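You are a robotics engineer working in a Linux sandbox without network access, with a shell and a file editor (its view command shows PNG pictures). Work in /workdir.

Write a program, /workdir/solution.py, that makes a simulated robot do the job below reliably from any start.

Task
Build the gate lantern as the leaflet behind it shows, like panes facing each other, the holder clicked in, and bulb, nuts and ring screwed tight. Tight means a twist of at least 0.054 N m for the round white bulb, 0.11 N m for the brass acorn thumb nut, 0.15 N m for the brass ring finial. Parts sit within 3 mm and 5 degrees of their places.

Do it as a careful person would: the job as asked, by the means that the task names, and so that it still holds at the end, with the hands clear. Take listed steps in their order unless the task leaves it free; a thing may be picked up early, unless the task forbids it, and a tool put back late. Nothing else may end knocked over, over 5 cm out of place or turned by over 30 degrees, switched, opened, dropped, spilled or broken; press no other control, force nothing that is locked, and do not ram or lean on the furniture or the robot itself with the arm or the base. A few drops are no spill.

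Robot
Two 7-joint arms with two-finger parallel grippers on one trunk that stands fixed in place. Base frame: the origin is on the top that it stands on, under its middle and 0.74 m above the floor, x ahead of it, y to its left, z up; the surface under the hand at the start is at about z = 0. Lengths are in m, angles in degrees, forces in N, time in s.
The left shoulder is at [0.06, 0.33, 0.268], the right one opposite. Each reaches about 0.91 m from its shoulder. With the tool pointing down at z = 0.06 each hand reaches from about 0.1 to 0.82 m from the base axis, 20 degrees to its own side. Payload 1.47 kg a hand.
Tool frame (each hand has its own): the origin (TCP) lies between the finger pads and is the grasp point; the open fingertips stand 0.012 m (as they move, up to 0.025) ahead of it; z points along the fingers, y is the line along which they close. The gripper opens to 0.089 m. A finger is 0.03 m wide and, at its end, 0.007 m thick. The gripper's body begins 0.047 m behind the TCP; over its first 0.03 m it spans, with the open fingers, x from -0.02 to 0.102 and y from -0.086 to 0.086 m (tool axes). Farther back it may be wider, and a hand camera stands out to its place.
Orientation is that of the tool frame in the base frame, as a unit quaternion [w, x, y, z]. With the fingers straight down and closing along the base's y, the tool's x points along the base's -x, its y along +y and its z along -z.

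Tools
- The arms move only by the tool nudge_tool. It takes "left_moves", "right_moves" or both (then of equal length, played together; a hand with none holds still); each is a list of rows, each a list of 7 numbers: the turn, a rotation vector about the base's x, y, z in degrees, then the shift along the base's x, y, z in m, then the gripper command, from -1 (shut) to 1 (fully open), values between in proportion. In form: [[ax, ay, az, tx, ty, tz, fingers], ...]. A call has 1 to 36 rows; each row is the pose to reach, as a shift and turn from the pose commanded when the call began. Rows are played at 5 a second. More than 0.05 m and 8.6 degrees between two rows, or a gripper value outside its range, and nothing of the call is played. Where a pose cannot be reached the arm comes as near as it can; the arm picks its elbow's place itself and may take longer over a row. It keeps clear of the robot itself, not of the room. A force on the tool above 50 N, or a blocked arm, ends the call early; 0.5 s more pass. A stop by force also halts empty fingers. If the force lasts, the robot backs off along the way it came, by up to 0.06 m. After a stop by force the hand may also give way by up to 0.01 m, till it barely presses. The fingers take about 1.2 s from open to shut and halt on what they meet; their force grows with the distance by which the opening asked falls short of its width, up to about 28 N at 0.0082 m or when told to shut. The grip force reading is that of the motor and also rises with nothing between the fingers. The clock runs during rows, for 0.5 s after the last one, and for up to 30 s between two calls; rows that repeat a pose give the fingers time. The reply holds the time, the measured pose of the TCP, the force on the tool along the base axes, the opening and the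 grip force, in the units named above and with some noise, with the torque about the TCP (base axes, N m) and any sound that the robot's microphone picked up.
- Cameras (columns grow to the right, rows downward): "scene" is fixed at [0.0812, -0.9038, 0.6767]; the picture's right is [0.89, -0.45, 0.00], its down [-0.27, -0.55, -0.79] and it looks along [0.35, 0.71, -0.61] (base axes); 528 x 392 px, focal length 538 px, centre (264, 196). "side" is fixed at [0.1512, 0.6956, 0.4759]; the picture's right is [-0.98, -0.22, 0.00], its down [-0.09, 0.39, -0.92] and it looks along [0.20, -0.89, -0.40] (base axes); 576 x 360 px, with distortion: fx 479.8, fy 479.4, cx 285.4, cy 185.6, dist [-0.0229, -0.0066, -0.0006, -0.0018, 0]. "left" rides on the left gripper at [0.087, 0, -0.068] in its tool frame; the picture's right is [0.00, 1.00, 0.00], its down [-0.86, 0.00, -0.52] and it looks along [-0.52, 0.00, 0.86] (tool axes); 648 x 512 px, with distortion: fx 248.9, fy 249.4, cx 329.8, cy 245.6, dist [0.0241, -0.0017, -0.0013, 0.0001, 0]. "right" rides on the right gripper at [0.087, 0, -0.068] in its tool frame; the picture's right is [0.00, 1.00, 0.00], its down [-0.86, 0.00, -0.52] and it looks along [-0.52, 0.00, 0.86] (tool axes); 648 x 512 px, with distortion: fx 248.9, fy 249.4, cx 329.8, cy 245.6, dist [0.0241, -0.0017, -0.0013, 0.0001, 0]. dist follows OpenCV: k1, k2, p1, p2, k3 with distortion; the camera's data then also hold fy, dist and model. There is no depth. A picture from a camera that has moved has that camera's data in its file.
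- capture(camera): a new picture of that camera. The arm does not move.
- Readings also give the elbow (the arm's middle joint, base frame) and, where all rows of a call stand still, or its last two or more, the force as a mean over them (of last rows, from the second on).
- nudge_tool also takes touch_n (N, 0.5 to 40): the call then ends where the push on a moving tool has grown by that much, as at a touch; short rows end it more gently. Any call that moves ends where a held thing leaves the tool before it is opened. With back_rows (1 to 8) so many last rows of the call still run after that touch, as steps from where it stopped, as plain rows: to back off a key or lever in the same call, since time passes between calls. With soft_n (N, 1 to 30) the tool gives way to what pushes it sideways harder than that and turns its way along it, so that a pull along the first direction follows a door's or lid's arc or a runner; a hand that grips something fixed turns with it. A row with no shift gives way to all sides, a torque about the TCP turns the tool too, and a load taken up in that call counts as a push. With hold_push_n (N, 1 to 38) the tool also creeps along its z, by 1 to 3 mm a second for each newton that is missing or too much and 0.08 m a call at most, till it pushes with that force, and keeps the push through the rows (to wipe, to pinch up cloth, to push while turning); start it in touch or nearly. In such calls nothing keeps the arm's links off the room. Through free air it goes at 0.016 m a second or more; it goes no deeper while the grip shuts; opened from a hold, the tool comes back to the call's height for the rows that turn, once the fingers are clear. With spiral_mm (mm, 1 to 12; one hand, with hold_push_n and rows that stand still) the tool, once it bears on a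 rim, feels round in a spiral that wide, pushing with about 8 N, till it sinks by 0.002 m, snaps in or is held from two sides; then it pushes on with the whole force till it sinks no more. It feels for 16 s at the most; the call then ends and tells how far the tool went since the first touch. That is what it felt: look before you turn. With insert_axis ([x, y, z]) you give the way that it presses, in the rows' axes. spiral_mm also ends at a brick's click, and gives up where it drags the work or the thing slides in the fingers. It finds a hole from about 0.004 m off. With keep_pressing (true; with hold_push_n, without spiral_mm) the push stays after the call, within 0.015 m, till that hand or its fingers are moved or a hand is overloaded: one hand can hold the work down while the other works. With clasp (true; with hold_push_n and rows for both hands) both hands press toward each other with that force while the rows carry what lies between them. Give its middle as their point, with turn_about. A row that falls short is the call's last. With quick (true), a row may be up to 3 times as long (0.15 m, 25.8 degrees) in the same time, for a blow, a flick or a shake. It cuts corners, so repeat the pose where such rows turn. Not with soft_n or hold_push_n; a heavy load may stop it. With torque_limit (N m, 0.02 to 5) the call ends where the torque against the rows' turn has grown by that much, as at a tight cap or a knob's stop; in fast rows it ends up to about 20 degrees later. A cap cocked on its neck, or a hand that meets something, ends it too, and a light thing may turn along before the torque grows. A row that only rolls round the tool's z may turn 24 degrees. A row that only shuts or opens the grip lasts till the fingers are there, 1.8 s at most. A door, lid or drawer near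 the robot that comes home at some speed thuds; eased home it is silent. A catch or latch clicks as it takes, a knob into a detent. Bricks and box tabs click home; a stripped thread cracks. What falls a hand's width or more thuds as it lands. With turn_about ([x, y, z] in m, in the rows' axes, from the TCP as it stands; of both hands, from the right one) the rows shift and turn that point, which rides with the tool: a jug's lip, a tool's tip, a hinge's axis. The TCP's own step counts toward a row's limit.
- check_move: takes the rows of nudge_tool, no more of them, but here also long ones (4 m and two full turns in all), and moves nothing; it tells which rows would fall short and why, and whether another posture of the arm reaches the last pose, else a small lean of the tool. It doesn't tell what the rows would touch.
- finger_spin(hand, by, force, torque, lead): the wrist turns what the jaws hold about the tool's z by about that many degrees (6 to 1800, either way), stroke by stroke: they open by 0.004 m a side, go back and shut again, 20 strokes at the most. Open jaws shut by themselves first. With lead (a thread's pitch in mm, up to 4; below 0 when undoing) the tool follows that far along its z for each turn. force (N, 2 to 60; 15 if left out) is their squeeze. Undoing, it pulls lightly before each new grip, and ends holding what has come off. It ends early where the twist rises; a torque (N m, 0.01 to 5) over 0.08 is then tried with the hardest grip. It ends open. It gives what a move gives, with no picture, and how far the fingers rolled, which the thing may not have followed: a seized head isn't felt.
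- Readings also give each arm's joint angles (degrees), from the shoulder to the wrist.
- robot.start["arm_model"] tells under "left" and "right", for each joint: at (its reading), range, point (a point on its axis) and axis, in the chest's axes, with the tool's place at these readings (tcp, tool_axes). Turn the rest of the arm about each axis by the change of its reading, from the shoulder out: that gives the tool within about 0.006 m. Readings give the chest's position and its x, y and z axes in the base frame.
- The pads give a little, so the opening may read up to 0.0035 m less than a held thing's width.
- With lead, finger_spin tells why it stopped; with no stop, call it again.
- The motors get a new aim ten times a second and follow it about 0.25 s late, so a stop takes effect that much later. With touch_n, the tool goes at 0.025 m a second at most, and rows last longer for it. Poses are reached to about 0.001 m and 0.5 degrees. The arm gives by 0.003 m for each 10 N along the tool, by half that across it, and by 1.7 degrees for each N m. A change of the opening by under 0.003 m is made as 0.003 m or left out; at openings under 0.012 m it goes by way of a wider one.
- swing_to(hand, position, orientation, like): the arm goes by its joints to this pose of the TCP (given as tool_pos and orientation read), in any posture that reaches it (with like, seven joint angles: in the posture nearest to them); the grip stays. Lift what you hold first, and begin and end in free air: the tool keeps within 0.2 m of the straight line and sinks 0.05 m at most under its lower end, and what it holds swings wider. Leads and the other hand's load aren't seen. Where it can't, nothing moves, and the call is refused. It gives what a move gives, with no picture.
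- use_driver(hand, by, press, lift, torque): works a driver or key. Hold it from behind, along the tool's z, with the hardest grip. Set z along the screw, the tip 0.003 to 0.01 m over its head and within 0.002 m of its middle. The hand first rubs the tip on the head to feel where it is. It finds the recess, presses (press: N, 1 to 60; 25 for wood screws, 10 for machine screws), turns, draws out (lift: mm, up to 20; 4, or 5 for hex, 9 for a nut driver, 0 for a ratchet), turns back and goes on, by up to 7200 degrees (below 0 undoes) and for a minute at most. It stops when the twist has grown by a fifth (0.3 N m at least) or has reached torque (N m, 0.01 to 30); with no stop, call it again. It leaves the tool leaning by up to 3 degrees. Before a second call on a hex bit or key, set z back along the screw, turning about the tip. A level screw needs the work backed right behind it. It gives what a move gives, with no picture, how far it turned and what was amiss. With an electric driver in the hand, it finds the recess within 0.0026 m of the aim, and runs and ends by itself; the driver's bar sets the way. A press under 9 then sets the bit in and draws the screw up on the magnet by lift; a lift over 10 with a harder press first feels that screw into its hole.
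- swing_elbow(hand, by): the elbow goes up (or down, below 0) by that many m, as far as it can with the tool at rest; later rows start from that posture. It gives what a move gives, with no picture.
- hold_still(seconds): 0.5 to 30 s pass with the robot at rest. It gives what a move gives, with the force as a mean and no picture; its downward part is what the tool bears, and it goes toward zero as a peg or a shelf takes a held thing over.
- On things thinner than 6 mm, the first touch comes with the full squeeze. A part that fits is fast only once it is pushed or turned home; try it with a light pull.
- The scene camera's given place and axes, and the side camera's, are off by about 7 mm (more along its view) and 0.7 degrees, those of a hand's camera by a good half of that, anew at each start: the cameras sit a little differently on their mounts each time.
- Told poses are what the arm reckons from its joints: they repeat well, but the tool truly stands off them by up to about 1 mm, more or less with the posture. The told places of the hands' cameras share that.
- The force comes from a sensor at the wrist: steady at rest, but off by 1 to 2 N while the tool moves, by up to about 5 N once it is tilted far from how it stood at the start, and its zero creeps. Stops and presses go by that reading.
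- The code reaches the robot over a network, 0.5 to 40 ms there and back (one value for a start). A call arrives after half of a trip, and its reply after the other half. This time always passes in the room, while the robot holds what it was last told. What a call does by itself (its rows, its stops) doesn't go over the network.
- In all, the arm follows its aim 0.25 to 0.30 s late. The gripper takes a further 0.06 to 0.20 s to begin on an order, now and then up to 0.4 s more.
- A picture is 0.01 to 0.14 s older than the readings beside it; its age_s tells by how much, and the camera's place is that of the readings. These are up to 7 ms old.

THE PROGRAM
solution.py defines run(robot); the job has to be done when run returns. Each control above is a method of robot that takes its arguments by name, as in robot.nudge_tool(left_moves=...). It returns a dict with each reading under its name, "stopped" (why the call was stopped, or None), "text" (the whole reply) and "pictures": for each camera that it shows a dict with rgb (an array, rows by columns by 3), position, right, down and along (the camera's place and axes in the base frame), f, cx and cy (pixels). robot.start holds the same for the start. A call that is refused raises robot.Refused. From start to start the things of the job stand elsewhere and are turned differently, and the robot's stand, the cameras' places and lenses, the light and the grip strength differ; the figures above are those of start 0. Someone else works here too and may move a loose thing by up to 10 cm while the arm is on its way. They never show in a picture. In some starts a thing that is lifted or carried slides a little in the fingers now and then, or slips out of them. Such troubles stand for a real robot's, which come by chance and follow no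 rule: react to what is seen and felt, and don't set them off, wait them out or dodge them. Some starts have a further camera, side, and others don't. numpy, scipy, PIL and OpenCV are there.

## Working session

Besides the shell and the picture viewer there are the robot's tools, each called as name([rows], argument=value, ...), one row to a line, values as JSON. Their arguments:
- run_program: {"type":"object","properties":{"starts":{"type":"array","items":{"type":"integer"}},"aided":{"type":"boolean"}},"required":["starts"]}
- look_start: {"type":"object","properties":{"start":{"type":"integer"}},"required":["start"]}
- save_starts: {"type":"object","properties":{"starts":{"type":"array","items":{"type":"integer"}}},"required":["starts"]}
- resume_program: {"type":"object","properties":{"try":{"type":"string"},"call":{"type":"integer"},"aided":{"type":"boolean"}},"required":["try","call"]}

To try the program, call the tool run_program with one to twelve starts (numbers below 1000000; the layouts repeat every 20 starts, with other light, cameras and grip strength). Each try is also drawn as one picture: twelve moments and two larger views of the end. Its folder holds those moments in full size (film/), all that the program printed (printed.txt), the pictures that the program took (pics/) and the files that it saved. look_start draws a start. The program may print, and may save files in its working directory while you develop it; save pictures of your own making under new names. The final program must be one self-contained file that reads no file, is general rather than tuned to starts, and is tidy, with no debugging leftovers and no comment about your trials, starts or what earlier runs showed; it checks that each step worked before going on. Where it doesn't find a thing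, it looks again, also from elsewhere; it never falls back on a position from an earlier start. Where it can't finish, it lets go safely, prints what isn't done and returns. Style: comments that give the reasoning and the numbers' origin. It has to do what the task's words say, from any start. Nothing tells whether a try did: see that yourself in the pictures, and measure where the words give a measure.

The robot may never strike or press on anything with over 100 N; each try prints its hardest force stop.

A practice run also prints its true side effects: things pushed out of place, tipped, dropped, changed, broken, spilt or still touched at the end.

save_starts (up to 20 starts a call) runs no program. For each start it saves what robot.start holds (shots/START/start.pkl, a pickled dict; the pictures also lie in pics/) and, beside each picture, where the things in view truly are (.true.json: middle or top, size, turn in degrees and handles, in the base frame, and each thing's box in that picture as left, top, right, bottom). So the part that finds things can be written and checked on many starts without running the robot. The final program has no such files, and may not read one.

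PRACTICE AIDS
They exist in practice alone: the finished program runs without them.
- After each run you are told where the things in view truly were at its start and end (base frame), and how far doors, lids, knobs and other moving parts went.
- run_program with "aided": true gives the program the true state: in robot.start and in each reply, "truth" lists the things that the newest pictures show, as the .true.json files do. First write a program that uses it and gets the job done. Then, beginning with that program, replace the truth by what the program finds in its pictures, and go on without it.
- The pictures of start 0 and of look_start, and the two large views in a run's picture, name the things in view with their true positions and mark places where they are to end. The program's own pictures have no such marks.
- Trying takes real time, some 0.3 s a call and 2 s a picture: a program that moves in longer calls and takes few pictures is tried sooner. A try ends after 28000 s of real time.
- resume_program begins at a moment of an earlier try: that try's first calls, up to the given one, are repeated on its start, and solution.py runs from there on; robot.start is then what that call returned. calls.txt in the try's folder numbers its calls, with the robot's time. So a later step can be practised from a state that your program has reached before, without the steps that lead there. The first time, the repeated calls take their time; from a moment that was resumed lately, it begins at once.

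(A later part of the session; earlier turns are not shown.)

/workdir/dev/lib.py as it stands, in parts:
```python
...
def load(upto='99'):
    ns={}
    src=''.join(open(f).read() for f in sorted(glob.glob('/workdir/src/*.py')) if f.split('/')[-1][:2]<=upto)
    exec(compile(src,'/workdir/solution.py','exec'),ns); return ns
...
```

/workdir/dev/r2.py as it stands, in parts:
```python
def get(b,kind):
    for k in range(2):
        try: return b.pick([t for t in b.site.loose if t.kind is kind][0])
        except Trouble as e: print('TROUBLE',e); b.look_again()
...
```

```bash
cd /workdir; cat src/50_hand.py src/60_site.py src/70_builder.py
```

```text
# ---------------------------------------------------------------- one arm

class Trouble(Exception):
    """A step went wrong in a way that a fresh look and another attempt may mend."""


class Hand:
    """Rows count from the commanded pose, which is never told, so it is kept here as aim.
    Poses are those that the hand camera's place implies: they scatter less than the tool's readings."""

    def __init__(self, robot, name, hands):
        self.robot, self.name, self.hands = robot, name, hands
        self.side = 1 if name == 'left' else -1
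        self.shoulder = np.array(robot.start['arm_model'][name]['point'][0][:2]) + robot.start['chest position'][:2]
        self.mount, self.wood, self.bias = np.eye(4), None, np.zeros(3)
        self.read(robot.start)
        self.aim, self.command = self.T, WIDEST
        self.load = None

    def read(self, reply):
        w, x, y, z = reply[self.name + '_orientation']
        self.T = pose(reply[self.name + '_tool_pos'] + self.bias, Rotation.from_quat([x, y, z, w]).as_matrix())
        self.force = np.array(reply[self.name + '_wrist_force'])
        self.moment = np.array(reply[self.name + '_moment'])
        self.opening = reply[self.name + '_opening']
        self.joints = np.array(reply[self.name + '_joint angles'])

    def call(self, tool, **arguments):
        try:
            self.reply = getattr(self.robot, tool)(**arguments)
        except self.robot.Refused as refusal:
            raise Trouble(f'{tool} was refused: {refusal}')
        for hand in self.hands:
            hand.read(self.reply)
        return self.reply

    @property
    def p(self):
        return self.T[:3, 3]

    def roll(self, T):
        """The wrist's turn from the middle of its range, where the camera points away from the shoulder."""
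        return wrap(lean_and_facing(T[:3, :3])[1] - heading(T[:2, 3] - self.shoulder))

    def strain(self, T):
        """0 for an easy pose; over 1 near the end of the wrist's turn (150 degrees) or of the reach (0.69 m)."""
        wrist = T[:2, 3] - 0.2 * T[:2, 2]
        return max((self.roll(T) / 150) ** 4, (np.linalg.norm(wrist - self.shoulder) / 0.69) ** 16)

    def rows(self, poses):
        fingers = float(np.clip(2 * self.command / WIDEST - 1, -1, 1))
        return [[*map(float, rotvec(T[:3, :3] @ self.aim[:3, :3].T)), *map(float, T[:3, 3] - self.aim[:3, 3]), fingers]
                for T in poses]

    def play(self, poses, **options):
        """Run through the poses; returns why that stopped early, or None."""
        for k in range(0, len(poses), 36):
            part = poses[k:k + 36]
            reply = self.call('nudge_tool', **{self.name + '_moves': self.rows(part)}, **options)
            if reply['stopped']:
                self.aim = self.T
                return reply['stopped']
            self.aim = part[-1]
        return None

    def line(self, start, goal, step=0.045):
        """Poses from start to goal; the wrist turns the way that keeps it inside its range."""
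        (lean0, _), (lean1, _) = lean_and_facing(start[:3, :3]), lean_and_facing(goal[:3, :3])
        p0, p1, roll0, roll1 = start[:3, 3], goal[:3, 3], self.roll(start), self.roll(goal)
        if abs(wrap(roll1 - roll0)) < 30:
            roll1 = roll0 + wrap(roll1 - roll0)
        azimuth0 = heading(p0[:2] - self.shoulder)
        spin = roll1 - roll0 + wrap(heading(p1[:2] - self.shoulder) - azimuth0)
        n = int(np.ceil(max(np.linalg.norm(p1 - p0) / step, (abs(spin) + np.linalg.norm(lean1 - lean0)) / 8, 1)))
        return [pose(p0 + s * (p1 - p0), turn(lean0 + s * (lean1 - lean0), 1) @ down(azimuth0 + roll0 + s * spin))
                for s in np.arange(1, n + 1) / n]

    def go(self, *goals, step=0.045):
        """Move through free air, and make sure that the hand got there. It lags, so corners are given twice."""
        poses = []
        for goal in goals:
            poses += poses[-1:] + self.line(poses[-1] if poses else self.aim, goal, step)
        stop = self.play(poses)
        off = goals[-1] @ inv(self.T)
        if stop or np.linalg.norm(self.p - goals[-1][:3, 3]) > 4 * MM or np.linalg.norm(rotvec(off[:3, :3])) > 2:
            self.aim = self.T
            raise Trouble(f'the {self.name} hand did not get to {goals[-1][:3, 3].round(3)}: {stop}')

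    def feel(self, *legs, touch=4.0):
        """Move by legs of (goal, step for each row) till something is touched; True if so."""
        poses = []
        for goal, step in legs:
            poses += self.line(poses[-1] if poses else self.aim, goal, step)
        return self.play(poses, touch_n=touch) is not None

    def press(self, line, most, done=lambda: False):
        """Push down along the vertical through a pose, in steps of some 3 N. The arm's give also carries the
        tool sideways and tips it, so each step takes that back."""
        zero = self.force[2]
        for _ in range(25):
            error = (line[:3, 3] - self.p) * [1, 1, 0]
            self.play([pose(self.aim[:3, 3] + error - 2 * MM * Z, line[:3, :3] @ self.T[:3, :3].T @ self.aim[:3, :3])])
            if done() or self.force[2] - zero > most:
                break

    def fingers(self, opening):
        self.command = opening
        self.play([self.aim])

    def look(self):
        view = View(self.robot.capture(camera=self.name)['pictures'][self.name], self.mount, self.opening)
        view.wood = self.wood
        self.bias = self.bias + view.tool[:3, 3] - self.p
        self.aim = self.T = view.tool
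        return view


# ---------------------------------------------------------------- what stands where

class Seat:
    """A part's place on the base. entry is how far above it the part first meets what guides it."""

    def __init__(self, kind, x, y, z, entry, yaw=0):
        self.kind, self.T, self.entry = kind, pose(np.array([x, y, z]) * MM, turn(Z, yaw)), entry * MM
        self.window = np.array((0.9, 0.55) if kind in (AMBER, OPAL) else (1, 1)) * MM


CORNERS = [(ROD, ROD), (ROD, -ROD), (-ROD, -ROD), (-ROD, ROD)]
FRAME_TOP = DECK + 95 + 6
SEATS = [Seat(HOLDER, 0, 0, DECK, 14), Seat(REFLECTOR, 0, 0, DECK, 45), Seat(BULB, 0, 0, DECK + 29, 16),
         *(Seat(POST, x, y, DECK, ROD_TOP - DECK) for x, y in CORNERS),
         *(Seat(AMBER, 0, y, DECK + 6, 89) for y in (ROD, -ROD)),
         *(Seat(OPAL, x, 0, DECK + 6, 89, 90) for x in (ROD, -ROD)),
         Seat(FRAME, 0, 0, FRAME_TOP - 6, ROD_TOP - FRAME_TOP + 6),
         *(Seat(NUT, x, y, FRAME_TOP, ROD_TOP - FRAME_TOP) for x, y in CORNERS),
         Seat(ROOF, 0, 0, FRAME_TOP - 6, 23), Seat(DISC, 0, 0, FRAME_TOP + 45, 18), Seat(RING, 0, 0, FRAME_TOP + 55, 8)]

# Large and plain things come first: their footprints are then barred to the others.
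SEARCH_ORDER = (FRAME, ROOF, POST, DISC, AMBER, BULB, OPAL, HOLDER, REFLECTOR, RING, NUT)
# What carries a part at the start stays behind: a rack, two blocks, a peg.
CARRIERS = {AMBER: box(-32, 32, -9, 9, 0, 22), OPAL: box(-32, 32, -9, 9, 0, 22),
            DISC: lathe([(3, -10), (3, 14), (0, 14)]) + lathe([(14, -10), (14, 0), (0, 0)])}


class Site:
    def __init__(self, survey, base):
        self.base, self.filled, self.loose = base, [], []
        self.board, self.half = survey.board()
        self.lantern = Thing(BASE, base.T)
        # The leaflet leans back from 15 mm behind the board, 0.56 m for each m of height.
        z, y = np.meshgrid(np.arange(0, 0.27, 0.008), np.arange(-self.half[1], self.half[1], 0.008))
        self.fixtures = apply(self.board, np.c_[self.half[0] + 0.015 + 0.56 * z.ravel(), y.ravel(), z.ravel() - BOARD])
        self.survey = survey
        self.plugs = ndimage.binary_dilation(survey.vote('vivid', 6 * MM) > 0.5)

    def beyond_board(self, points):
        """How far each point lies outside the board's edges, across its depth and its length."""
        return np.abs(apply(inv(self.board), points)[..., :2]) - self.half

    def floor(self, points):
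        """The height of what lies under each point: the board, a lead's plug, or the bare top."""
        cells = np.clip(((points[:, :2] - self.survey.corner) / Survey.CELL).round().astype(int), 0,
                        np.array(self.plugs.shape) - 1)
        return np.where(self.beyond_board(points).max(1) < 2 * MM, BOARD, self.plugs[tuple(cells.T)] * 9 * MM)

    def obstacles(self, near, but=None):
        points = np.concatenate([self.fixtures, self.lantern.skin] + [t.skin for t in self.loose if t is not but])
        return points[np.linalg.norm(points[:, :2] - near[:2], axis=1) < 0.22]

    @property
    def top(self):
        return self.lantern.skin[:, 2].max()

    def wanted(self, kind):
        return sum(seat.kind is kind and seat not in self.filled for seat in SEATS)

    def take_stock(self, survey):
        """Find all parts that are not yet built in: on the board if they are there, else anywhere but the leaflet."""
        flat = np.dstack([survey.grid, np.zeros(survey.grid.shape[:2])])
        leaflet = apply(inv(self.board), flat)[..., 0] > self.half[0] + 15 * MM
        off_board = self.beyond_board(flat).max(-1)
        self.loose = []
        for kind in SEARCH_ORDER:
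            for barred in (off_board > (50 * MM if kind is RING else 0), False):
                missing = self.wanted(kind) - sum(thing.kind is kind for thing in self.loose)
                if missing:
                    self.loose += survey.find(kind, missing, [self.lantern] + self.loose, leaflet | barred)

    def note_carriers(self):
        stands = self.survey.find(STAND, 1, [self.lantern] + [t for t in self.loose if t.kind is not BULB])
        self.fixtures = np.concatenate([self.fixtures] + [stand.skin for stand in stands]
                                       + [apply(t.T, CARRIERS[t.kind].skin()) for t in self.loose if t.kind in CARRIERS])

    def fill(self, seat, T):
        """Add the part, at this pose on the base, to the lantern's model."""
        self.filled.append(seat)
        self.lantern = Thing(self.lantern.kind.joined(seat.kind, T), self.lantern.T)


# ---------------------------------------------------------------- the work

def backed(T, distance):
    """A tool's pose drawn back along its own z."""
    return shifted(T, -T[:3, 2] * distance)


def raised(T, height):
    return shifted(T, Z * height)


class Load:
    """A part in a hand: its pose in the tool's frame."""

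    def __init__(self, kind, grip, T):
        self.kind, self.grip, self.T = kind, grip, T


class Builder:
    def __init__(self, robot):
        self.hands = []
        self.hands += [Hand(robot, name, self.hands) for name in ('right', 'left')]
        self.site = None

    def other(self, hand):
        return self.hands[hand is self.hands[0]]

    # ---- getting about

    def travel(self, hand, goal):
        """Up, over everything on the board, and down."""
        top = self.site.top if self.site else BOARD + ROD_TOP * MM
        points = np.r_[[Z * 0.025], apply(hand.load.T, hand.load.kind.skin) if hand.load else np.zeros((0, 3))]
        hang = max(-(points @ T[2, :3]).min() for T in (hand.aim, goal))
        level = top + hang + 25 * MM
        corners = [raised(T, level - T[2, 3]) for T in (hand.aim, goal) if T[2, 3] < level - 2 * MM]
        hand.go(*corners, goal)

    def park(self, hand):
        rest = pose([0.3, 0.47 * hand.side, 0.3], down(0))
        if np.linalg.norm(hand.p - rest[:3, 3]) > 0.02:
            self.travel(hand, rest)

    # ---- looking

    def overview(self, hand):
        """Pictures of this hand's half of the work top; the camera looks down and back under the hand."""
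        self.park(self.other(hand))
        hand.command, views = WIDEST, []
        for x, y, facing in ((0.4, 0.4, 0), (0.25, 0.28, -90), (0.4, 0.22, 0), (0.45, 0.12, -90), (0.4, 0.02, 0)):
            self.travel(hand, pose([x, y * hand.side, 0.26], down(facing * hand.side)))
            views.append(hand.look())
        return views

    def get_bearings(self):
        """Look over the work top, find the base, learn from it how the cameras sit, then find the parts."""
        views, base = [], None
        for hand in self.hands:
            own = self.overview(hand)
            hand.wood = wood_colour(own)
            for view in own:
                view.wood = hand.wood
            base = base or next(iter(Survey(own).find(BASE)), None)
            if not base:
                raise Trouble('the base is not in sight')
            azimuth = heading(base.T[:2, 3] - hand.shoulder)
            for roll in (-135, -45, 45, 135):
                hand.go(pose([*base.T[:2, 3], 0.19], down(azimuth + roll)))
                own.append(hand.look())
            hand.mount, error = calibrate(own[-4:], base)
            print(hand.name, 'mount', (hand.mount[:3, 3] / MM).round(2), rotvec(hand.mount[:3, :3]).round(2), error)
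            for view in own:
                view.remount(hand.mount)
            base = refine(base, own[-4:], 10)
            views += own
        self.site = Site(Survey(views), Thing(BASE, moved(base.T, np.r_[0, 0, 0, 0, 0, wrap(heading(base.T[:3, 0]), 90) - heading(base.T[:3, 0])], base.T)))
        self.site.take_stock(self.site.survey)
        self.site.note_carriers()

    def sight_lantern(self, view, blockers=()):
        """The base is loose, and each arm errs in its own way: so it is found anew in the picture at hand."""
        lantern = self.site.lantern
        shifts = patch(3, 0.75)
        T = pose([*lantern.T[:2, 3], BOARD], turn(Z, heading(lantern.T[:3, 0])))
        T = shifted(T, shifts[likeness(lantern.kind.mesh, T, [view], shifts, blockers).argmax()])
        T = fit(lantern.kind.mesh, T, [view], raised(T, 0.06), (2, 2, 0.4, 0.06, 0.06, 1.5), blockers, reaches=(3, 2, 1.5, 1.5))
        merit = likeness(lantern.kind.mesh, T, [view], blockers=blockers)[0]
        print('  lantern', (T[:3, 3] / MM).round(2), rotvec(T[:3, :3]).round(2), round(merit, 2))
        if merit < LIKE:
            raise Trouble('the base is not where it was')
        lantern.T = T

    def sight_load(self, hand, view):
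        """Between the pads a part can slide, and turn about the line along which they close."""
        load = hand.load
        spread = (1, 0.3, 0.4, 0.3, 0.7, 0.5 if load.kind.period else 0.01)
        T = fit(load.kind.mesh, view.tool @ load.T, [view], view.tool @ pose(Z * 0.015), spread, held_in=view)
        merit = likeness(load.kind.mesh, T, [view], held_in=view)[0]
        change = inv(view.tool) @ T @ inv(load.T)
        print('  load', ((inv(view.tool) @ T - load.T)[:3, 3] / MM).round(2), rotvec(change[:3, :3]).round(2), round(merit, 2))
        load.T = inv(view.tool) @ T

    # ---- taking a part

    def choose(self, thing, grips, hands):
        """The hand and grip with the most room round the fingers and the easiest pose."""
        points = self.site.obstacles(thing.middle, but=thing)
        options = []
        for grip in grips:
            tool = thing.T @ grip.tool
            room = min(clearance(tool, grip, points), ROOMY)
            options += [(room + grip.merit - 4 * MM * hand.strain(tool), room, hand, grip)
                        for hand in hands if hand.strain(tool) < 1]
        if not options:
            raise Trouble(f'the {thing.kind.name} is out of reach')
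        score, room, hand, grip = max(options, key=lambda option: option[0])
        print('  grip', hand.name, round(room / MM, 1), round(hand.roll(thing.T @ grip.tool)), grip.opening)
        return hand, grip

    def pick(self, thing):
        kind = thing.kind
        hands = sorted(self.hands, key=lambda hand: np.linalg.norm(thing.middle[:2] + self.site.lantern.T[:2, 3] * 0 - hand.shoulder))
        hand, grip = self.choose(thing, grips_from_above(kind), [self.hands[int(thing.middle[1] > self.site.lantern.T[1, 3])]])
        self.park(self.other(hand))
        over = (apply(inv(grip.tool), kind.skin)[:, 2].min() - fingertip(grip.opening)) * -1 + 12 * MM
        hand.command = max(grip.opening, min(grip.opening + 0.02, 0.06))
        self.travel(hand, backed(thing.T @ grip.tool, over))
        seen = refine(thing, [hand.look()], 5, (-4, -2, 0, 2, 4) if kind.period else (0,))
        print('  seen', ((seen.T - thing.T)[:3, 3] / MM).round(1), round(heading(seen.T[:3, 0]) - heading(thing.T[:3, 0]), 1), round(seen.merit, 2))
        if seen.merit < LIKE:
            raise Trouble(f'the {kind.name} is not where it was')
        thing.T = seen.T
        goal = thing.T @ grip.tool
        hand.command = grip.opening
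        hand.go(backed(goal, over), backed(goal, over))
        if hand.feel((goal, 5 * MM)):
            raise Trouble(f'the fingers met something by the {kind.name}')
        hand.fingers(grip.width - 9 * MM if grip.width > 0.022 else 0)
        if not grip.width - 4 * MM < hand.opening < grip.width + 1.5 * MM:
            raise Trouble(f'the fingers did not close on the {kind.name}')
        hand.load = Load(kind, grip, inv(grip.tool))
        self.site.loose.remove(thing)
        hand.go(raised(hand.aim, 0.03), step=0.008)
        return hand

    # ---- putting it in

    def facing_for(self, hand, seat):
        """The seat's pose, turned in one of the ways that come to the same, with room for the gripper."""
        load, points = hand.load, self.site.obstacles(self.site.lantern.T[:3, 3])
        options = []
        for yaw in range(0, 360, load.kind.period or 15):
            T = seat.T @ pose(R=turn(Z, yaw))
            tool = self.site.lantern.T @ T @ inv(load.T)
            options.append((min(clearance(tool, load.grip, points), ROOMY) - 4 * MM * hand.strain(tool), T))
        print('  place score', round(max(o[0] for o in options) / MM, 1))
        return max(options, key=lambda option: option[0])[1]

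    def line_up(self, hand, seat):
        """Bring the part just over its guide; returns the tool's pose with the part seated."""
        place = self.facing_for(hand, seat)
        self.travel(hand, raised(self.site.lantern.T @ place @ inv(hand.load.T), seat.entry + (25 if seat.kind in (AMBER, OPAL) else 12) * MM))
        for _ in range(3):
            view = hand.look()
            self.sight_load(hand, view)
            self.sight_lantern(view, [hand.load.kind.mesh.at(view.tool @ hand.load.T)])
            goal = self.site.lantern.T @ place @ inv(hand.load.T)
            error = np.linalg.norm(goal[:2, 3] - hand.p[:2])
            hand.go(raised(goal, seat.entry + 5 * MM), step=0.01)
            if error < 1.5 * MM:
                break
        return place, goal

    def let_go(self, hand):
        hand.fingers(hand.load.grip.opening)
        hand.load = None
        hand.go(raised(hand.aim, 0.03), step=0.01)

    def look_again(self):
        views = [view for hand in self.hands for view in self.overview(hand)]
        self.site.take_stock(Survey(views))

    def thread(self, hand, seat, goal):
        """Peck for the way onto the guide; returns the seated pose, shifted to the line that went in.
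        Sliding about under pressure would drag and twist the loose parts, so the hand lifts between tries.
        Each miss makes the places round it less likely, and the next try goes to the likeliest left."""
        places = patch(4, 0.25)
        gap = (places[:, None] - places)[..., :2] / seat.window
        catches = np.exp(-(gap * gap).sum(2) ** 2)
        belief = (1 + ((places[:, :2] / (1.6 * MM, 1 * MM)) ** 2).sum(1)) ** -2
        for attempt in range(24):
            line = shifted(goal, goal[:3, :3] @ places[(catches @ belief).argmax()])
            if attempt:
                hand.go(raised(hand.aim, 3 * MM), raised(line, hand.aim[2, 3] + 3 * MM - line[2, 3]))
            touched = hand.feel((raised(line, seat.entry - 7 * MM), 1 * MM), touch=3)
            here = goal[:3, :3].T @ (hand.p - goal[:3, 3]) * [1, 1, 0]
            print('  peck', (here[:2] / MM).round(1), 'short', round((hand.p[2] - goal[2, 3]) / MM, 1), 'entry', seat.entry / MM)
            if not touched or hand.p[2] - goal[2, 3] < seat.entry - 3.5 * MM:
                return shifted(goal, goal[:3, :3] @ here)
            belief *= 1 - 0.85 * catches[np.linalg.norm(places - here, axis=1).argmin()]
        raise Trouble(f'the {seat.kind.name} found no way in')

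    def slide_home(self, hand, line):
        """Along the guide to the seat, easing off where it binds; returns how far short of it the part stopped."""
        short = hand.p[2] - line[2, 3]
        for _ in range(4):
            legs = [(raised(line, 8 * MM), 5 * MM)] if short > 12 * MM else []
            hand.feel(*legs, (raised(line, -6 * MM), 1.5 * MM), touch=6)
            before, short = short, hand.p[2] - line[2, 3]
            print('  short', round(short / MM, 1), hand.force, hand.moment, ((hand.p - line[:3, 3]) / MM).round(1))
            if short < 1.5 * MM or before - short < 0.7 * MM:
                break
            line = shifted(line, hand.force * [1, 1, 0] * 0.15 * MM)
        return short
```

```bash
cd /workdir; cat dev/harness.py dev/build.py dev/r2.py dev/lib.py dev/f1.py; ls runs; ls runs/018_start9 runs/008_start9; ls shots | head -30; ls sv 2>/dev/null; ls dev
```

```text
import pickle, os, time, traceback, sys
class Proxy:
    def __init__(s,robot,n=0): s.r=robot; s.start=robot.start; s.Refused=robot.Refused; s.n=n; s.verbose=True
    def __getattr__(s,name):
        if name.startswith('__'): raise AttributeError(name)
        def f(**kw):
            s.n+=1
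            rep=getattr(s.r,name)(**kw)
            if name=='capture': print(f'   [{s.n}] capture {kw["camera"]}'); return rep
            if name=='check_move': print(f'   [{s.n}] check',rep['text'][:300].replace('\n',' ')); return rep
            h=kw.get('hand') or ('left' if 'left_moves' in kw else 'right')
            opts={k:v for k,v in kw.items() if not k.endswith('moves') and k!='hand'}
            rows=kw.get(h+'_moves'); known=('time','left_','right_','chest')
            extra=' '.join(l for l in rep['text'].split('\n') if l.strip() and not l.startswith(known) and 'joints allow' not in l)
            extra=extra.replace("the force on the tool changed by as much as was asked; the commanded pose now lies on the row's line, as far along as the tool got",'TOUCH').replace(' (left hand)','').replace(' (right hand)','')
            print(f'   [{s.n}] t={rep["time"]:.1f} {name[:5]} {h[0]} {len(rows) if rows else ""} {opts or ""} p={(np.array(rep[h+"_tool_pos"])*1000).round(1).tolist()} F={rep[h+"_wrist_force"]} Mz={rep[h+"_moment"][2]} w={rep[h+"_opening"]*1000:.1f}/{rep[h+"_grasp_force"]} {extra[:400]}')
            return rep
        return f
KINDS={k.name:k for k in list(globals().values()) if isinstance(k,Kind)}
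def save_state(b,robot,tag):
    s=b.site
    st=dict(n=robot.n,hands=[dict(mount=h.mount,wood=h.wood,bias=h.bias,aim=h.aim,command=h.command,load=h.load and (h.load.kind.name,h.load.grip.__dict__,h.load.T)) for h in b.hands],
      site=dict(board=s.board,half=s.half,fixtures=s.fixtures.astype(np.float32),plugs=np.packbits(s.plugs),shape=s.plugs.shape,T=s.lantern.T,loose=[(t.kind.name,t.T) for t in s.loose],filled=[(SEATS.index(q),T) for q,T in s.history]))
    pickle.dump(st,open(f'state_{tag}.pkl','wb')); print(f'STATE {tag} at call {robot.n}')
_fill=Site.fill
def fill(self,seat,T):
    self.history=getattr(self,'history',[])+[(seat,T)]; _fill(self,seat,T)
Site.fill=fill; Site.history=[]
def load_state(b,st):
    for h,d in zip(b.hands,st['hands']):
        h.mount,h.wood,h.bias,h.aim,h.command=d['mount'],d['wood'],d['bias'],d['aim'],d['command']; h.read(h.robot.start)
        if d['load']:
            g=Grip(np.eye(4),0.01); g.__dict__.update(d['load'][1]); h.load=Load(KINDS[d['load'][0]],g,d['load'][2])
    d=st['site']; s=b.site=Site.__new__(Site); s.board,s.half,s.fixtures=d['board'],d['half'],d['fixtures']
    s.plugs=np.unpackbits(d['plugs'])[:d['shape'][0]*d['shape'][1]].reshape(d['shape'])>0; s.survey=Survey([])
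    s.lantern=Thing(BASE,d['T']); s.filled=[]; s.loose=[Thing(KINDS[k],T) for k,T in d['loose']]
    for i,T in d['filled']: s.fill(SEATS[i],T)
_look=Hand.look
def look(self):
    aim,p=self.aim,self.p; v=_look(self)
    if 0: print('      cam-aim',((v.tool-aim)[:3,3]*1000).round(2),rotvec(v.tool[:3,:3]@aim[:3,:3].T).round(2),'bias',(self.bias*1000).round(2))
    LOOKS.append(dict(n=self.robot.n,hand=self.name,mount=self.mount,opening=self.opening,wood=self.wood,load=self.load and (self.load.kind.name,self.load.T)))
    pickle.dump(LOOKS,open('looks.pkl','wb'))
    return v
Hand.look=look; LOOKS=[]
def begin(robot):
    robot=Proxy(robot,STATE['n'] if STATE else 0); b=Builder(robot)
    if STATE: load_state(b,STATE)
    return robot,b
"""build.py [dev_run.py [state.pkl]]"""
import glob,sys,base64,zlib
src=''.join(open(f).read() for f in sorted(glob.glob('/workdir/src/*.py')))
if len(sys.argv)>1:
    src+='\n\n'+open('/workdir/dev/harness.py').read()
    if len(sys.argv)>2: src+='\nimport base64,zlib\nSTATE=pickle.loads(zlib.decompress(base64.b64decode(%r)))\n'%base64.b64encode(zlib.compress(open(sys.argv[2],'rb').read()))
    else: src+='\nSTATE=None\n'
    src+=open(sys.argv[1]).read()
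open('/workdir/solution.py','w').write(src)
compile(src,'solution.py','exec')
def get(b,kind):
    for k in range(2):
        try: return b.pick([t for t in b.site.loose if t.kind is kind][0])
        except Trouble as e: print('TROUBLE',e); b.look_again()
def run(robot):
    STATE['n']=293
    robot,b=begin(robot); hand=b.hands[0]; hand.aim=hand.T; hand.command=0.026; hand.load=None
    hand.go(raised(hand.aim,0.03)); b.site.fill(SEATS[12],SEATS[12].T); save_state(b,robot,'12_done')
    seat=SEATS[14]; hand=get(b,NUT)
    az=heading(b.site.lantern.T[:2,3]+seat.T[:2,3]-hand.shoulder)
    b.facing_for=lambda hand,seat: min((seat.T@pose(R=turn(Z,y)) for y in range(0,360,3)),key=lambda T:abs(hand.roll(b.site.lantern.T@T@inv(hand.load.T))-140))
    place,goal=b.line_up(hand,seat); save_state(b,robot,'14_over')
    axis=apply(b.site.lantern.T,place[:3,3])
    def where(): print('AT',((hand.p-[*axis[:2],goal[2,3]])/MM).round(1),round(hand.roll(hand.T),1),hand.joints[6],hand.moment,hand.force)
    hand.feel((goal,0.001),touch=3); where(); h=hand.p[2]-goal[2,3]
    def at(roll,h): return pose([*axis[:2],goal[2,3]+h],down(az+roll))
    def rolls(T,by,sink=0):
        n=int(np.ceil(abs(by)/23.5)); return [T@pose(Z*sink*i/n,turn(Z,by*i/n)) for i in range(1,n+1)]
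    G=inv(hand.load.T); P=hand.T@hand.load.T
    hand.play([pose(P[:3,3]-Z*(2+i/35*0.8)*MM,turn(Z,-8*i)@P[:3,:3])@G for i in range(36)],torque_limit=0.09); where(); h=hand.p[2]-goal[2,3]
    for k in range(10):
        hand.command=0.025; r=hand.roll(hand.aim); T=at(r,h); hand.play([hand.aim,T]+rolls(T,r-140))
        hand.look()
        hand.play([at(140,h)]); hand.fingers(0); where()
        stop=hand.play([hand.aim@pose(Z*0.8*MM*i/24,turn(Z,280*i/24)) for i in range(1,25)],torque_limit=0.09); where(); h=hand.p[2]-goal[2,3]
        if stop: break
    hand.play([hand.aim]*3); where()
    r=hand.roll(hand.T)
    hand.fingers(0.025); hand.go(at(r+50,h)); hand.fingers(0); hand.play([hand.aim]*3); where()
    for k in range(14):
        hand.play([hand.aim@pose(R=turn(Z,3))]*3); where()
        if abs(hand.moment[2])>0.24: break
    hand.fingers(0.025); where(); hand.go(raised(hand.aim,0.03)); hand.look(); b.site.fill(seat,place); hand.load=None; save_state(b,robot,'14_done')
    del b.facing_for
    seat=SEATS[16]; hand=get(b,ROOF); hand.look(); place,goal=b.line_up(hand,seat); save_state(b,robot,'16_over')
    def where(): print('AT',(goal[:3,:3].T@(hand.p-goal[:3,3])*[1,1,-1]/MM).round(1),rotvec(hand.T[:3,:3]@goal[:3,:3].T).round(1),hand.moment)
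    for dx,dy,yaw in ((0,0,45),(0,0,10),(3,0,0),(0,1.5,0),(0,0,0)):
        line=shifted(goal,goal[:3,:3]@(dx,dy,0)*MM)@pose(R=turn(Z,yaw))
        hand.go(raised(hand.aim,goal[2,3]+0.02-hand.p[2]),raised(line,0.02)); hand.feel((raised(line,-0.005),0.0015),touch=3); where()
    b.let_go(hand); hand.look(); b.site.fill(seat,place); save_state(b,robot,'16_done')
    seat=SEATS[17]; hand=get(b,DISC); place,goal=b.line_up(hand,seat); save_state(b,robot,'17_over')
    b.slide_home(hand,b.thread(hand,seat,goal)); b.let_go(hand); hand.look(); b.site.fill(seat,place); save_state(b,robot,'17_done')
import glob,pickle,json
import numpy as np, cv2
def load(upto='99'):
    ns={}
    src=''.join(open(f).read() for f in sorted(glob.glob('/workdir/src/*.py')) if f.split('/')[-1][:2]<=upto)
    exec(compile(src,'/workdir/solution.py','exec'),ns); return ns
def overlay(view,items,scale=4,crop=None,pad=12,size=None):
    """items: list of meshes (world)"""
    pts=[]
    for m in items:
        P=view.outline(m,[o for o in items if o is not m],spacing=1.5)[0]
        pts.append(view.project(P))
    allp=np.concatenate(pts)
    h,w=view.smooth.shape[:2]
    if crop is None:
        if len(allp)==0: crop=(0,0,w,h)
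        else: crop=(max(0,int(allp[:,0].min())-pad),max(0,int(allp[:,1].min())-pad),min(w,int(allp[:,0].max())+pad),min(h,int(allp[:,1].max())+pad))
    x0,y0,x1,y1=crop
    if size: scale=size/max(x1-x0,y1-y0)
    im=np.clip(255*(view.smooth[y0:y1,x0:x1,::-1]/255)**0.75,0,255).astype(np.uint8)
    im=cv2.resize(im,None,fx=scale,fy=scale,interpolation=cv2.INTER_CUBIC)
    for uv in allp:
        u,v=(uv-[x0,y0]+0.5)*scale-0.5
        cv2.circle(im,(int(round(u*16)),int(round(v*16))),12,(0,0,255) ,-1,cv2.LINE_AA,4)
    if size:
        out=np.zeros((size,size,3),np.uint8); out[:im.shape[0],:im.shape[1]]=im[:size,:size]; im=out
    return im
def grid(ims,cols):
    h=max(i.shape[0] for i in ims); w=max(i.shape[1] for i in ims)
    rows=(len(ims)+cols-1)//cols
    out=np.zeros((rows*h,cols*w,3),np.uint8)
    for k,i in enumerate(ims): out[k//cols*h:k//cols*h+i.shape[0],k%cols*w:k%cols*w+i.shape[1]]=i
    return out
def run_views(ns,run):
    """call number -> View for a run folder"""
    import os
    L=pickle.load(open(f'/workdir/runs/{run}/looks.pkl','rb'))
    fs=sorted((f for f in glob.glob(f'/workdir/runs/{run}/pics/*.json') if not os.path.basename(f).startswith('000') and 'true' not in f and ('left' in f or 'right' in f)),key=lambda f:int(os.path.basename(f).split('_')[0]))
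    fs=fs[-len(L):] if len(fs)>len(L) else fs
    out={}; final={l['hand']:l for l in L}
    for l,f in zip(L,fs):
        pic=json.load(open(f)); pic['rgb']=cv2.imread(f[:-5]+'.png')[...,::-1]
        v=ns['View'](pic,final[l['hand']]['mount'],l['opening']); v.wood=final[l['hand']]['wood']; v.load=l['load']; v.hand=l['hand']; v.raw=pic['rgb']; out[l['n']]=v
    return out
def crop(v,P,half=0.04,size=400,gamma=0.7):
    c=v.project(P); r=half*249/max((np.linalg.inv(v.T)@np.r_[P,1])[2],0.04)
    A=np.float32([[size/(2*r),0,-(c[0]-r)*size/(2*r)],[0,size/(2*r),-(c[1]-r)*size/(2*r)]])
    im=cv2.warpAffine(np.ascontiguousarray(v.raw),A,(size,size),flags=cv2.INTER_CUBIC)
    return (255*(im[...,::-1]/255)**gamma).astype(np.uint8).copy(),A
def crop_over(v,P,meshes=(),half=0.04,size=400,held=False,blockers=()):
    im,A=crop(v,P,half,size)
    for m in meshes:
        for uv in v.project(v.outline(m,[o for o in meshes if o is not m]+list(blockers),held,spacing=1.5)[0]):
            u,w=A@np.r_[uv,1]; cv2.circle(im,(int(round(u*16)),int(round(w*16))),12,(0,0,255),-1,cv2.LINE_AA,4)
    return im
from lib import *
import sys,time
globals().update(load('40'))
def prep(s,verbose=True):
    d=pickle.load(open(f'sv/{s}.pkl','rb')); S=d['shots']
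    def mk(mounts):
        V=[View(sh['pic'],mounts[sh['hand']],sh['w']) for sh in S]
        for h in mounts:
            w=wood_colour([v for v,sh in zip(V,S) if sh['hand']==h])
            for v,sh in zip(V,S):
                if sh['hand']==h: v.wood=w
        return V
    mounts=dict(left=np.eye(4),right=np.eye(4)); V=mk(mounts); t=time.time()
    base=Survey([v for v,sh in zip(V,S) if sh['tag']=='survey']).find(BASE)[0]
    if verbose: print(s,'base',base.T[:3,3].round(4),round(heading(base.T[:3,0]),1),round(base.merit,2),round(time.time()-t,1))
    for h in mounts:
        mounts[h],e=calibrate([v for v,sh in zip(V,S) if sh['hand']==h and sh['tag']=='cal'],base)
        if verbose: print('  ',h,(mounts[h][:3,3]*1000).round(2),rotvec(mounts[h][:3,:3]).round(2),round(e,2))
    V=mk(mounts); base=refine(base,best_views(V,base,8))
    return d,V,base
if __name__=='__main__':
  for s in map(int,sys.argv[1:]):
    d,V,base=prep(s); print('  base',(base.T[:3,3]-d['base']).round(4)*1000,round(base.merit,2))
    sv=Survey(V); things=[base]; B,half=sv.board(); print('  board',(B[:3,3]-d['base']).round(3),round(heading(B[:3,0]),1),half.round(3))
    loc=apply(inv(B),np.dstack([sv.grid,sv.grid[...,0]*0])); behind=loc[...,0]>half[0]+0.0; off=(np.abs(loc[...,:2])>half+0.05).any(-1)
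    for kind,n in ((FRAME,1),(ROOF,1),(POST,4),(DISC,1),(AMBER,2),(BULB,1),(OPAL,2),(HOLDER,1),(REFLECTOR,1),(STAND,1),(RING,1),(NUT,4)):
        t=time.time(); f=sv.find(kind,n,[x for x in things if not (kind is STAND and x.kind is BULB)],off|(behind if kind is not RING else False)); things+=f
        out=[]
        for x in f:
            e=min(np.linalg.norm(np.array(tr['centre'])-x.middle) for tr in d['truth'])
            out.append(f"{x.middle.round(3).tolist() if e>0.003 else round(e*1000,1)} t{angle_between(x.T[:3,2],Z):.0f} m{x.merit:.2f}")
        rest=[m for m in sv.matches if all(np.linalg.norm(m.middle-x.middle)>0.015 for x in f)]
        if len(f)<n or min(x.merit for x in f)<0.55 or any(m.merit>0.3 for m in rest): print('  ',kind.name,out,'next',[f'{m.merit:.2f}' for m in sorted(rest,key=lambda m:-m.merit)[:2]],round(time.time()-t,1))
    pickle.dump([(x.kind.name,x.T) for x in things],open(f'sv/{s}_found.pkl','wb'))
002_start0
003_start0
004_start0
005_start0
006_start6
007_start0
007_start11
007_start14
007_start16
007_start17
007_start7
007_start8
007_start9
008_start9
009_start9
010_start9
011_start9
012_start9
013_start9
014_start9
015_start9
016_start9
017_start9
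018_start9
runs/008_start9:
calls.txt
film
film.png
looks.pkl
pics
printed.txt
solution.py
state_bearings.pkl
state_holder_over.pkl

runs/018_start9:
calls.txt
film
film.png
looks.pkl
pics
printed.txt
solution.py
state_12_done.pkl
state_14_done.pkl
state_14_over.pkl
state_16_done.pkl
state_16_over.pkl
state_17_done.pkl
state_17_over.pkl
0
1
10
11
12
13
14
15
16
17
18
19
2
3
4
5
6
7
8
9
ba.py
base.py
build.py
cal0.pkl
cal1.pkl
dims.py
ex0.pkl
ex1.pkl
f1.py
f2.py
f3.py
f4.py
f5.py
g1.py
harness.py
lib.py
models.py
o1.txt
o2.txt
r1.py
r2.py
r_survey.py
rings.pkl
sv
t1.py
t10.py
t11.py
t12.py
t13.py
t14.py
t2.py
t3.py
t4.py
t5.py
t6.py
t7.py
t8.py
t9.py
```

View /workdir/start0/pics/000_scene.png

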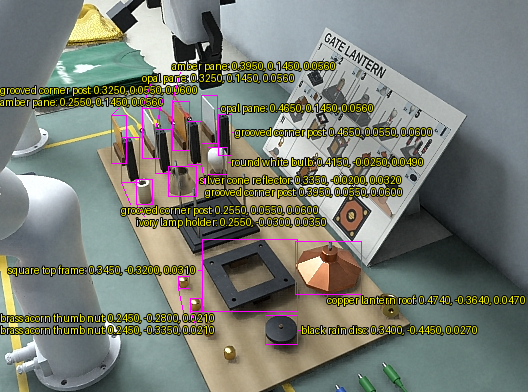

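```bash
cd /workdir; ls shots/9 shots/9/pics; python3 -c "
import json,glob
for f in glob.glob('shots/9/pics/*scene*.true.json'):
    d=json.load(open(f))
    for t in (d if isinstance(d,list) else d.get('things',d)): print(t)
"; tail -60 runs/018_start9/printed.txt | cut -c1-260
```

```text
shots/9:
pics
start.pkl

shots/9/pics:
000_left.json
000_left.png
000_left.true.json
000_right.json
000_right.png
000_right.true.json
000_scene.json
000_scene.png
000_scene.true.json
000_side.json
000_side.png
000_side.true.json
{'name': 'silver cone reflector', 'centre': [0.347, 0.06, 0.032], 'size': [0.059, 0.059, 0.04], 'yaw': -76.0, 'tilt': 0, 'foot_top_z': [0.012, 0.052], 'box': [233, 154, 258, 180]}
{'name': 'grooved corner post', 'centre': [0.255, 0.155, 0.06], 'size': [0.018, 0.018, 0.095], 'yaw': -90.0, 'tilt': 0, 'foot_top_z': [0.012, 0.107], 'box': [186, 122, 200, 161]}
{'name': 'amber pane', 'centre': [0.255, 0.245, 0.056], 'size': [0.079, 0.003, 0.088], 'yaw': -90.0, 'tilt': 0, 'foot_top_z': [0.012, 0.1], 'box': [177, 100, 189, 146]}
{'name': 'grooved corner post', 'centre': [0.325, 0.155, 0.06], 'size': [0.018, 0.018, 0.095], 'yaw': -90.0, 'tilt': 0, 'foot_top_z': [0.012, 0.107], 'box': [216, 116, 228, 154]}
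{'name': 'opal pane', 'centre': [0.325, 0.245, 0.056], 'size': [0.079, 0.003, 0.088], 'yaw': -90.0, 'tilt': 0, 'foot_top_z': [0.012, 0.1], 'box': [204, 95, 217, 141]}
{'name': 'grooved corner post', 'centre': [0.395, 0.155, 0.06], 'size': [0.018, 0.018, 0.095], 'yaw': -90.0, 'tilt': 0, 'foot_top_z': [0.012, 0.107], 'box': [244, 110, 255, 148]}
{'name': 'amber pane', 'centre': [0.395, 0.245, 0.056], 'size': [0.079, 0.003, 0.088], 'yaw': -90.0, 'tilt': 0, 'foot_top_z': [0.012, 0.1], 'box': [231, 90, 243, 135]}
{'name': 'grooved corner post', 'centre': [0.465, 0.155, 0.06], 'size': [0.018, 0.018, 0.095], 'yaw': -90.0, 'tilt': 0, 'foot_top_z': [0.012, 0.107], 'box': [271, 104, 282, 141]}
{'name': 'opal pane', 'centre': [0.465, 0.245, 0.056], 'size': [0.079, 0.003, 0.088], 'yaw': -90.0, 'tilt': 0, 'foot_top_z': [0.012, 0.1], 'box': [256, 85, 269, 129]}
{'name': 'square top frame', 'centre': [0.345, -0.22, 0.031], 'size': [0.118, 0.118, 0.006], 'yaw': -90.0, 'tilt': 0, 'foot_top_z': [0.028, 0.034], 'box': [255, 221, 339, 284]}
{'name': 'copper lantern roof', 'centre': [0.47, -0.22, 0.047], 'size': [0.1, 0.1, 0.069], 'yaw': -90.0, 'tilt': 0, 'foot_top_z': [0.012, 0.081], 'box': [325, 214, 383, 259]}
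{'name': 'black rain disc', 'centre': [0.34, -0.345, 0.027], 'size': [0.048, 0.048, 0.01], 'yaw': -90.0, 'tilt': 0, 'foot_top_z': [0.022, 0.032], 'box': [310, 292, 339, 318]}
{'name': 'ivory lamp holder', 'centre': [0.255, 0.07, 0.035], 'size': [0.026, 0.026, 0.045], 'yaw': -90.0, 'tilt': 0, 'foot_top_z': [0.012, 0.057], 'box': [198, 160, 211, 183]}
{'name': 'round white bulb', 'centre': [0.415, 0.075, 0.049], 'size': [0.041, 0.041, 0.074], 'yaw': -90.0, 'tilt': 0, 'foot_top_z': [0.012, 0.086], 'box': [261, 134, 277, 159]}
{'name': 'brass acorn thumb nut', 'centre': [0.245, -0.18, 0.021], 'size': [0.017, 0.017, 0.017], 'yaw': -90.0, 'tilt': 0, 'foot_top_z': [0.012, 0.029], 'box': [234, 250, 243, 261]}
{'name': 'brass acorn thumb nut', 'centre': [0.245, -0.235, 0.021], 'size': [0.017, 0.017, 0.017], 'yaw': -90.0, 'tilt': 0, 'foot_top_z': [0.012, 0.029], 'box': [244, 271, 254, 283]}
  place score 6.0
   [372] t=902.3 nudge r 12  p=[350.6, -55.2, 223.8] F=[0.3, 0.6, -1.1] Mz=0.0 w=26.0/21.5 
   [373] capture right
  load [ 0.31  0.46 -0.34] [-0.18  0.38 -0.04] 0.38
  lantern [350.14 -54.78  11.9 ] [ 0.02 -0.01 -0.27] 0.67
   [374] t=903.4 nudge r 1  p=[350.0, -54.5, 218.0] F=[0.2, 0.6, -1.4] Mz=0.01 w=26.0/21.1 
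STATE 16_over at call 374
   [375] t=905.5 nudge r 8  p=[349.5, -55.3, 209.6] F=[0.4, 0.5, -1.6] Mz=0.0 w=26.0/21.3 
   [376] t=909.1 nudge r 17 {'touch_n': 3} p=[349.8, -54.8, 191.5] F=[0.3, 0.5, -1.1] Mz=0.0 w=26.0/20.8 stopped in row 15: TOUCH
AT [-0.1 -0.   1.9] [ -0.3   0.1 -45. ] [-0.08  0.04  0.  ]
   [377] t=911.0 nudge r 7  p=[349.6, -55.0, 209.3] F=[0.4, 0.6, -1.3] Mz=0.0 w=26.0/22.0 
   [378] t=914.5 nudge r 17 {'touch_n': 3} p=[350.0, -55.1, 192.4] F=[0.4, 0.6, -1.3] Mz=0.01 w=26.0/21.0 stopped in row 15: TOUCH
AT [-0.1  0.3  2.8] [-0.  -0.1 -9.9] [-0.08  0.06  0.01]
   [379] t=915.8 nudge r 4  p=[351.9, -51.9, 209.0] F=[0.5, 0.4, -1.4] Mz=0.0 w=26.0/21.1 
   [380] t=919.2 nudge r 17 {'touch_n': 3} p=[351.8, -52.3, 192.1] F=[0.3, 0.5, -1.2] Mz=0.01 w=26.0/21.0 stopped in row 14: TOUCH
AT [ 3.1 -0.4  2.5] [-0.  -0.1 -0.4] [-0.07  0.04  0.01]
   [381] t=920.3 nudge r 3  p=[350.8, -56.3, 209.8] F=[0.3, 0.6, -1.3] Mz=0.0 w=26.0/21.9 
   [382] t=923.8 nudge r 17 {'touch_n': 3} p=[350.9, -56.1, 192.2] F=[0.3, 0.5, -1.4] Mz=0.01 w=26.0/20.9 stopped in row 15: TOUCH
AT [-0.2  1.7  2.6] [ 0.  -0.2  0.1] [-0.08  0.04  0.01]
   [383] t=924.9 nudge r 3  p=[349.9, -55.3, 208.8] F=[0.2, 0.3, -1.3] Mz=0.01 w=26.0/21.2 
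   [384] t=928.3 nudge r 17 {'touch_n': 3} p=[349.9, -54.5, 191.9] F=[0.4, 0.6, -1.1] Mz=0.0 w=26.0/21.1 stopped in row 14: TOUCH
AT [ 0.2 -0.2  2.3] [ 0.  -0.2  0.1] [-0.09  0.07  0.  ]
   [385] t=929.4 nudge r 1  p=[350.0, -54.4, 191.9] F=[0.3, 0.6, 0.5] Mz=0.0 w=38.5/0.0 
   [386] t=930.7 nudge r 3  p=[349.7, -54.7, 221.9] F=[0.2, 0.7, 0.3] Mz=0.0 w=38.5/0.1 
   [387] capture right
STATE 16_done at call 387
  grip right 6.0 3 0.06
   [388] t=934.1 nudge r 14  p=[339.4, -344.7, 65.3] F=[0.2, 0.6, 0.5] Mz=0.0 w=60.5/0.0 
   [389] capture right
  seen [-0.5 -0.4  0. ] 0.0 0.6
   [390] t=935.3 nudge r 3  p=[339.8, -344.7, 64.9] F=[0.2, 0.5, 0.5] Mz=0.01 w=60.5/0.0 
   [391] t=936.6 nudge r 4 {'touch_n': 4.0} p=[339.3, -344.2, 45.7] F=[0.3, 0.4, 0.4] Mz=0.0 w=60.5/0.0 
   [392] t=938.5 nudge r 1  p=[339.3, -344.2, 45.8] F=[0.2, 0.4, 0.5] Mz=0.01 w=48.0/21.6 
   [393] t=939.9 nudge r 4  p=[339.7, -344.3, 76.4] F=[0.1, 0.8, 0.4] Mz=-0.02 w=48.0/22.0 
  place score 6.0
   [394] t=943.2 nudge r 14  p=[350.4, -54.4, 229.9] F=[0.2, 0.6, 0.2] Mz=0.01 w=48.0/21.9 
   [395] capture right
  load [-0.38  0.13 -0.33] [-0.09 -0.78  0.  ] 0.66
  lantern [350.26 -54.99  11.7 ] [ 0.01 -0.01 -0.26] 0.54
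   [396] t=944.3 nudge r 1  p=[350.7, -55.4, 223.9] F=[0.6, 0.5, 0.4] Mz=0.0 w=48.0/21.9 
STATE 17_over at call 396
   [397] t=945.5 nudge r 12 {'touch_n': 3} p=[350.7, -55.4, 223.9] F=[0.4, 0.2, 0.8] Mz=0.01 w=48.0/21.4 stopped in row 3: TOUCH
  peck [0.8 0.5] short 23.8 entry 18.0
   [398] t=946.6 nudge r 3  p=[349.1, -55.8, 226.4] F=[0.5, 0.5, -0.2] Mz=0.0 w=48.0/21.9 
   [399] t=948.6 nudge r 16 {'touch_n': 3} p=[349.3, -55.9, 221.9] F=[0.5, 0.6, 0.0] Mz=0.0 w=48.0/22.0 stopped in row 7: TOUCH
  peck [-0.6  0.3] short 21.8 entry 18.0
   [400] t=949.7 nudge r 3  p=[349.8, -54.6, 225.3] F=[0.4, 0.5, 0.1] Mz=0.0 w=48.0/22.1 
   [401] t=951.3 nudge r 14 {'touch_n': 3} p=[349.8, -55.0, 222.5] F=[0.4, 0.7, -0.1] Mz=0.0 w=48.0/21.3 stopped in row 5: TOUCH
  peck [ 0.2 -0.2] short 22.4 entry 18.0
   [402] t=952.5 nudge r 3  p=[348.9, -54.1, 225.9] F=[0.3, 0.6, 0.1] Mz=0.01 w=48.0/22.0 
   [403] t=956.0 nudge r 15 {'touch_n': 3} p=[348.5, -54.6, 211.0] F=[0.4, 0.4, 0.1] Mz=0.01 w=48.0/21.4 
  peck [-0.8 -1.2] short 10.9 entry 18.0
   [404] t=957.9 nudge r 12 {'touch_n': 6} p=[349.2, -54.3, 206.5] F=[0.0, 0.3, 0.8] Mz=0.02 w=48.0/21.2 stopped in row 7: TOUCH
  short 6.4 [0.  0.3 0.8] [-0.06  0.07  0.02] [0.6 0.2 6.4]
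   [405] t=959.2 nudge r 9 {'touch_n': 6} p=[349.3, -54.5, 206.4] F=[-0.1, 0.6, 0.8] Mz=0.01 w=48.0/21.8 stopped in row 4: TOUCH
  short 6.3 [-0.1  0.6  0.8] [-0.06  0.03  0.01] [ 0.7 -0.   6.3]
   [406] t=960.4 nudge r 1  p=[348.5, -54.5, 206.7] F=[0.5, 0.4, 0.5] Mz=0.01 w=60.1/0.1 
   [407] t=961.5 nudge r 3  p=[348.3, -54.6, 236.5] F=[0.1, 0.6, 0.4] Mz=0.0 w=60.1/0.2 
   [408] capture right
STATE 17_done at call 408
```

```bash
cd /workdir; ls runs/018_start9/film runs/018_start9/pics | head -60; ls v | tail -40; tail -5 runs/018_start9/calls.txt
```

```text
runs/018_start9/film:
00_759s.png
01_759s.png
02_799s.png
03_799s.png
04_845s.png
05_845s.png
06_890s.png
07_890s.png
08_939s.png
09_939s.png
10_962s.png
11_962s.png

runs/018_start9/pics:
343_right.json
343_right.png
346_right.json
346_right.png
352_right.json
352_right.png
354_right.json
354_right.png
359_right.json
359_right.png
365_right.json
365_right.png
370_right.json
370_right.png
375_right.json
375_right.png
380_right.json
380_right.png
386_right.json
386_right.png
391_right.json
391_right.png
417_right.json
417_right.png
419_right.json
419_right.png
424_right.json
424_right.png
426_right.json
426_right.png
440_right.json
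440_right.png
442_right.json
442_right.png
449_right.json
449_right.png
462_right.json
462_right.png
a.png
b.png
scenes.png
404 957.9 s nudge_tool
405 959.2 s nudge_tool
406 960.4 s nudge_tool
407 961.5 s nudge_tool
408 961.5 s capture
```

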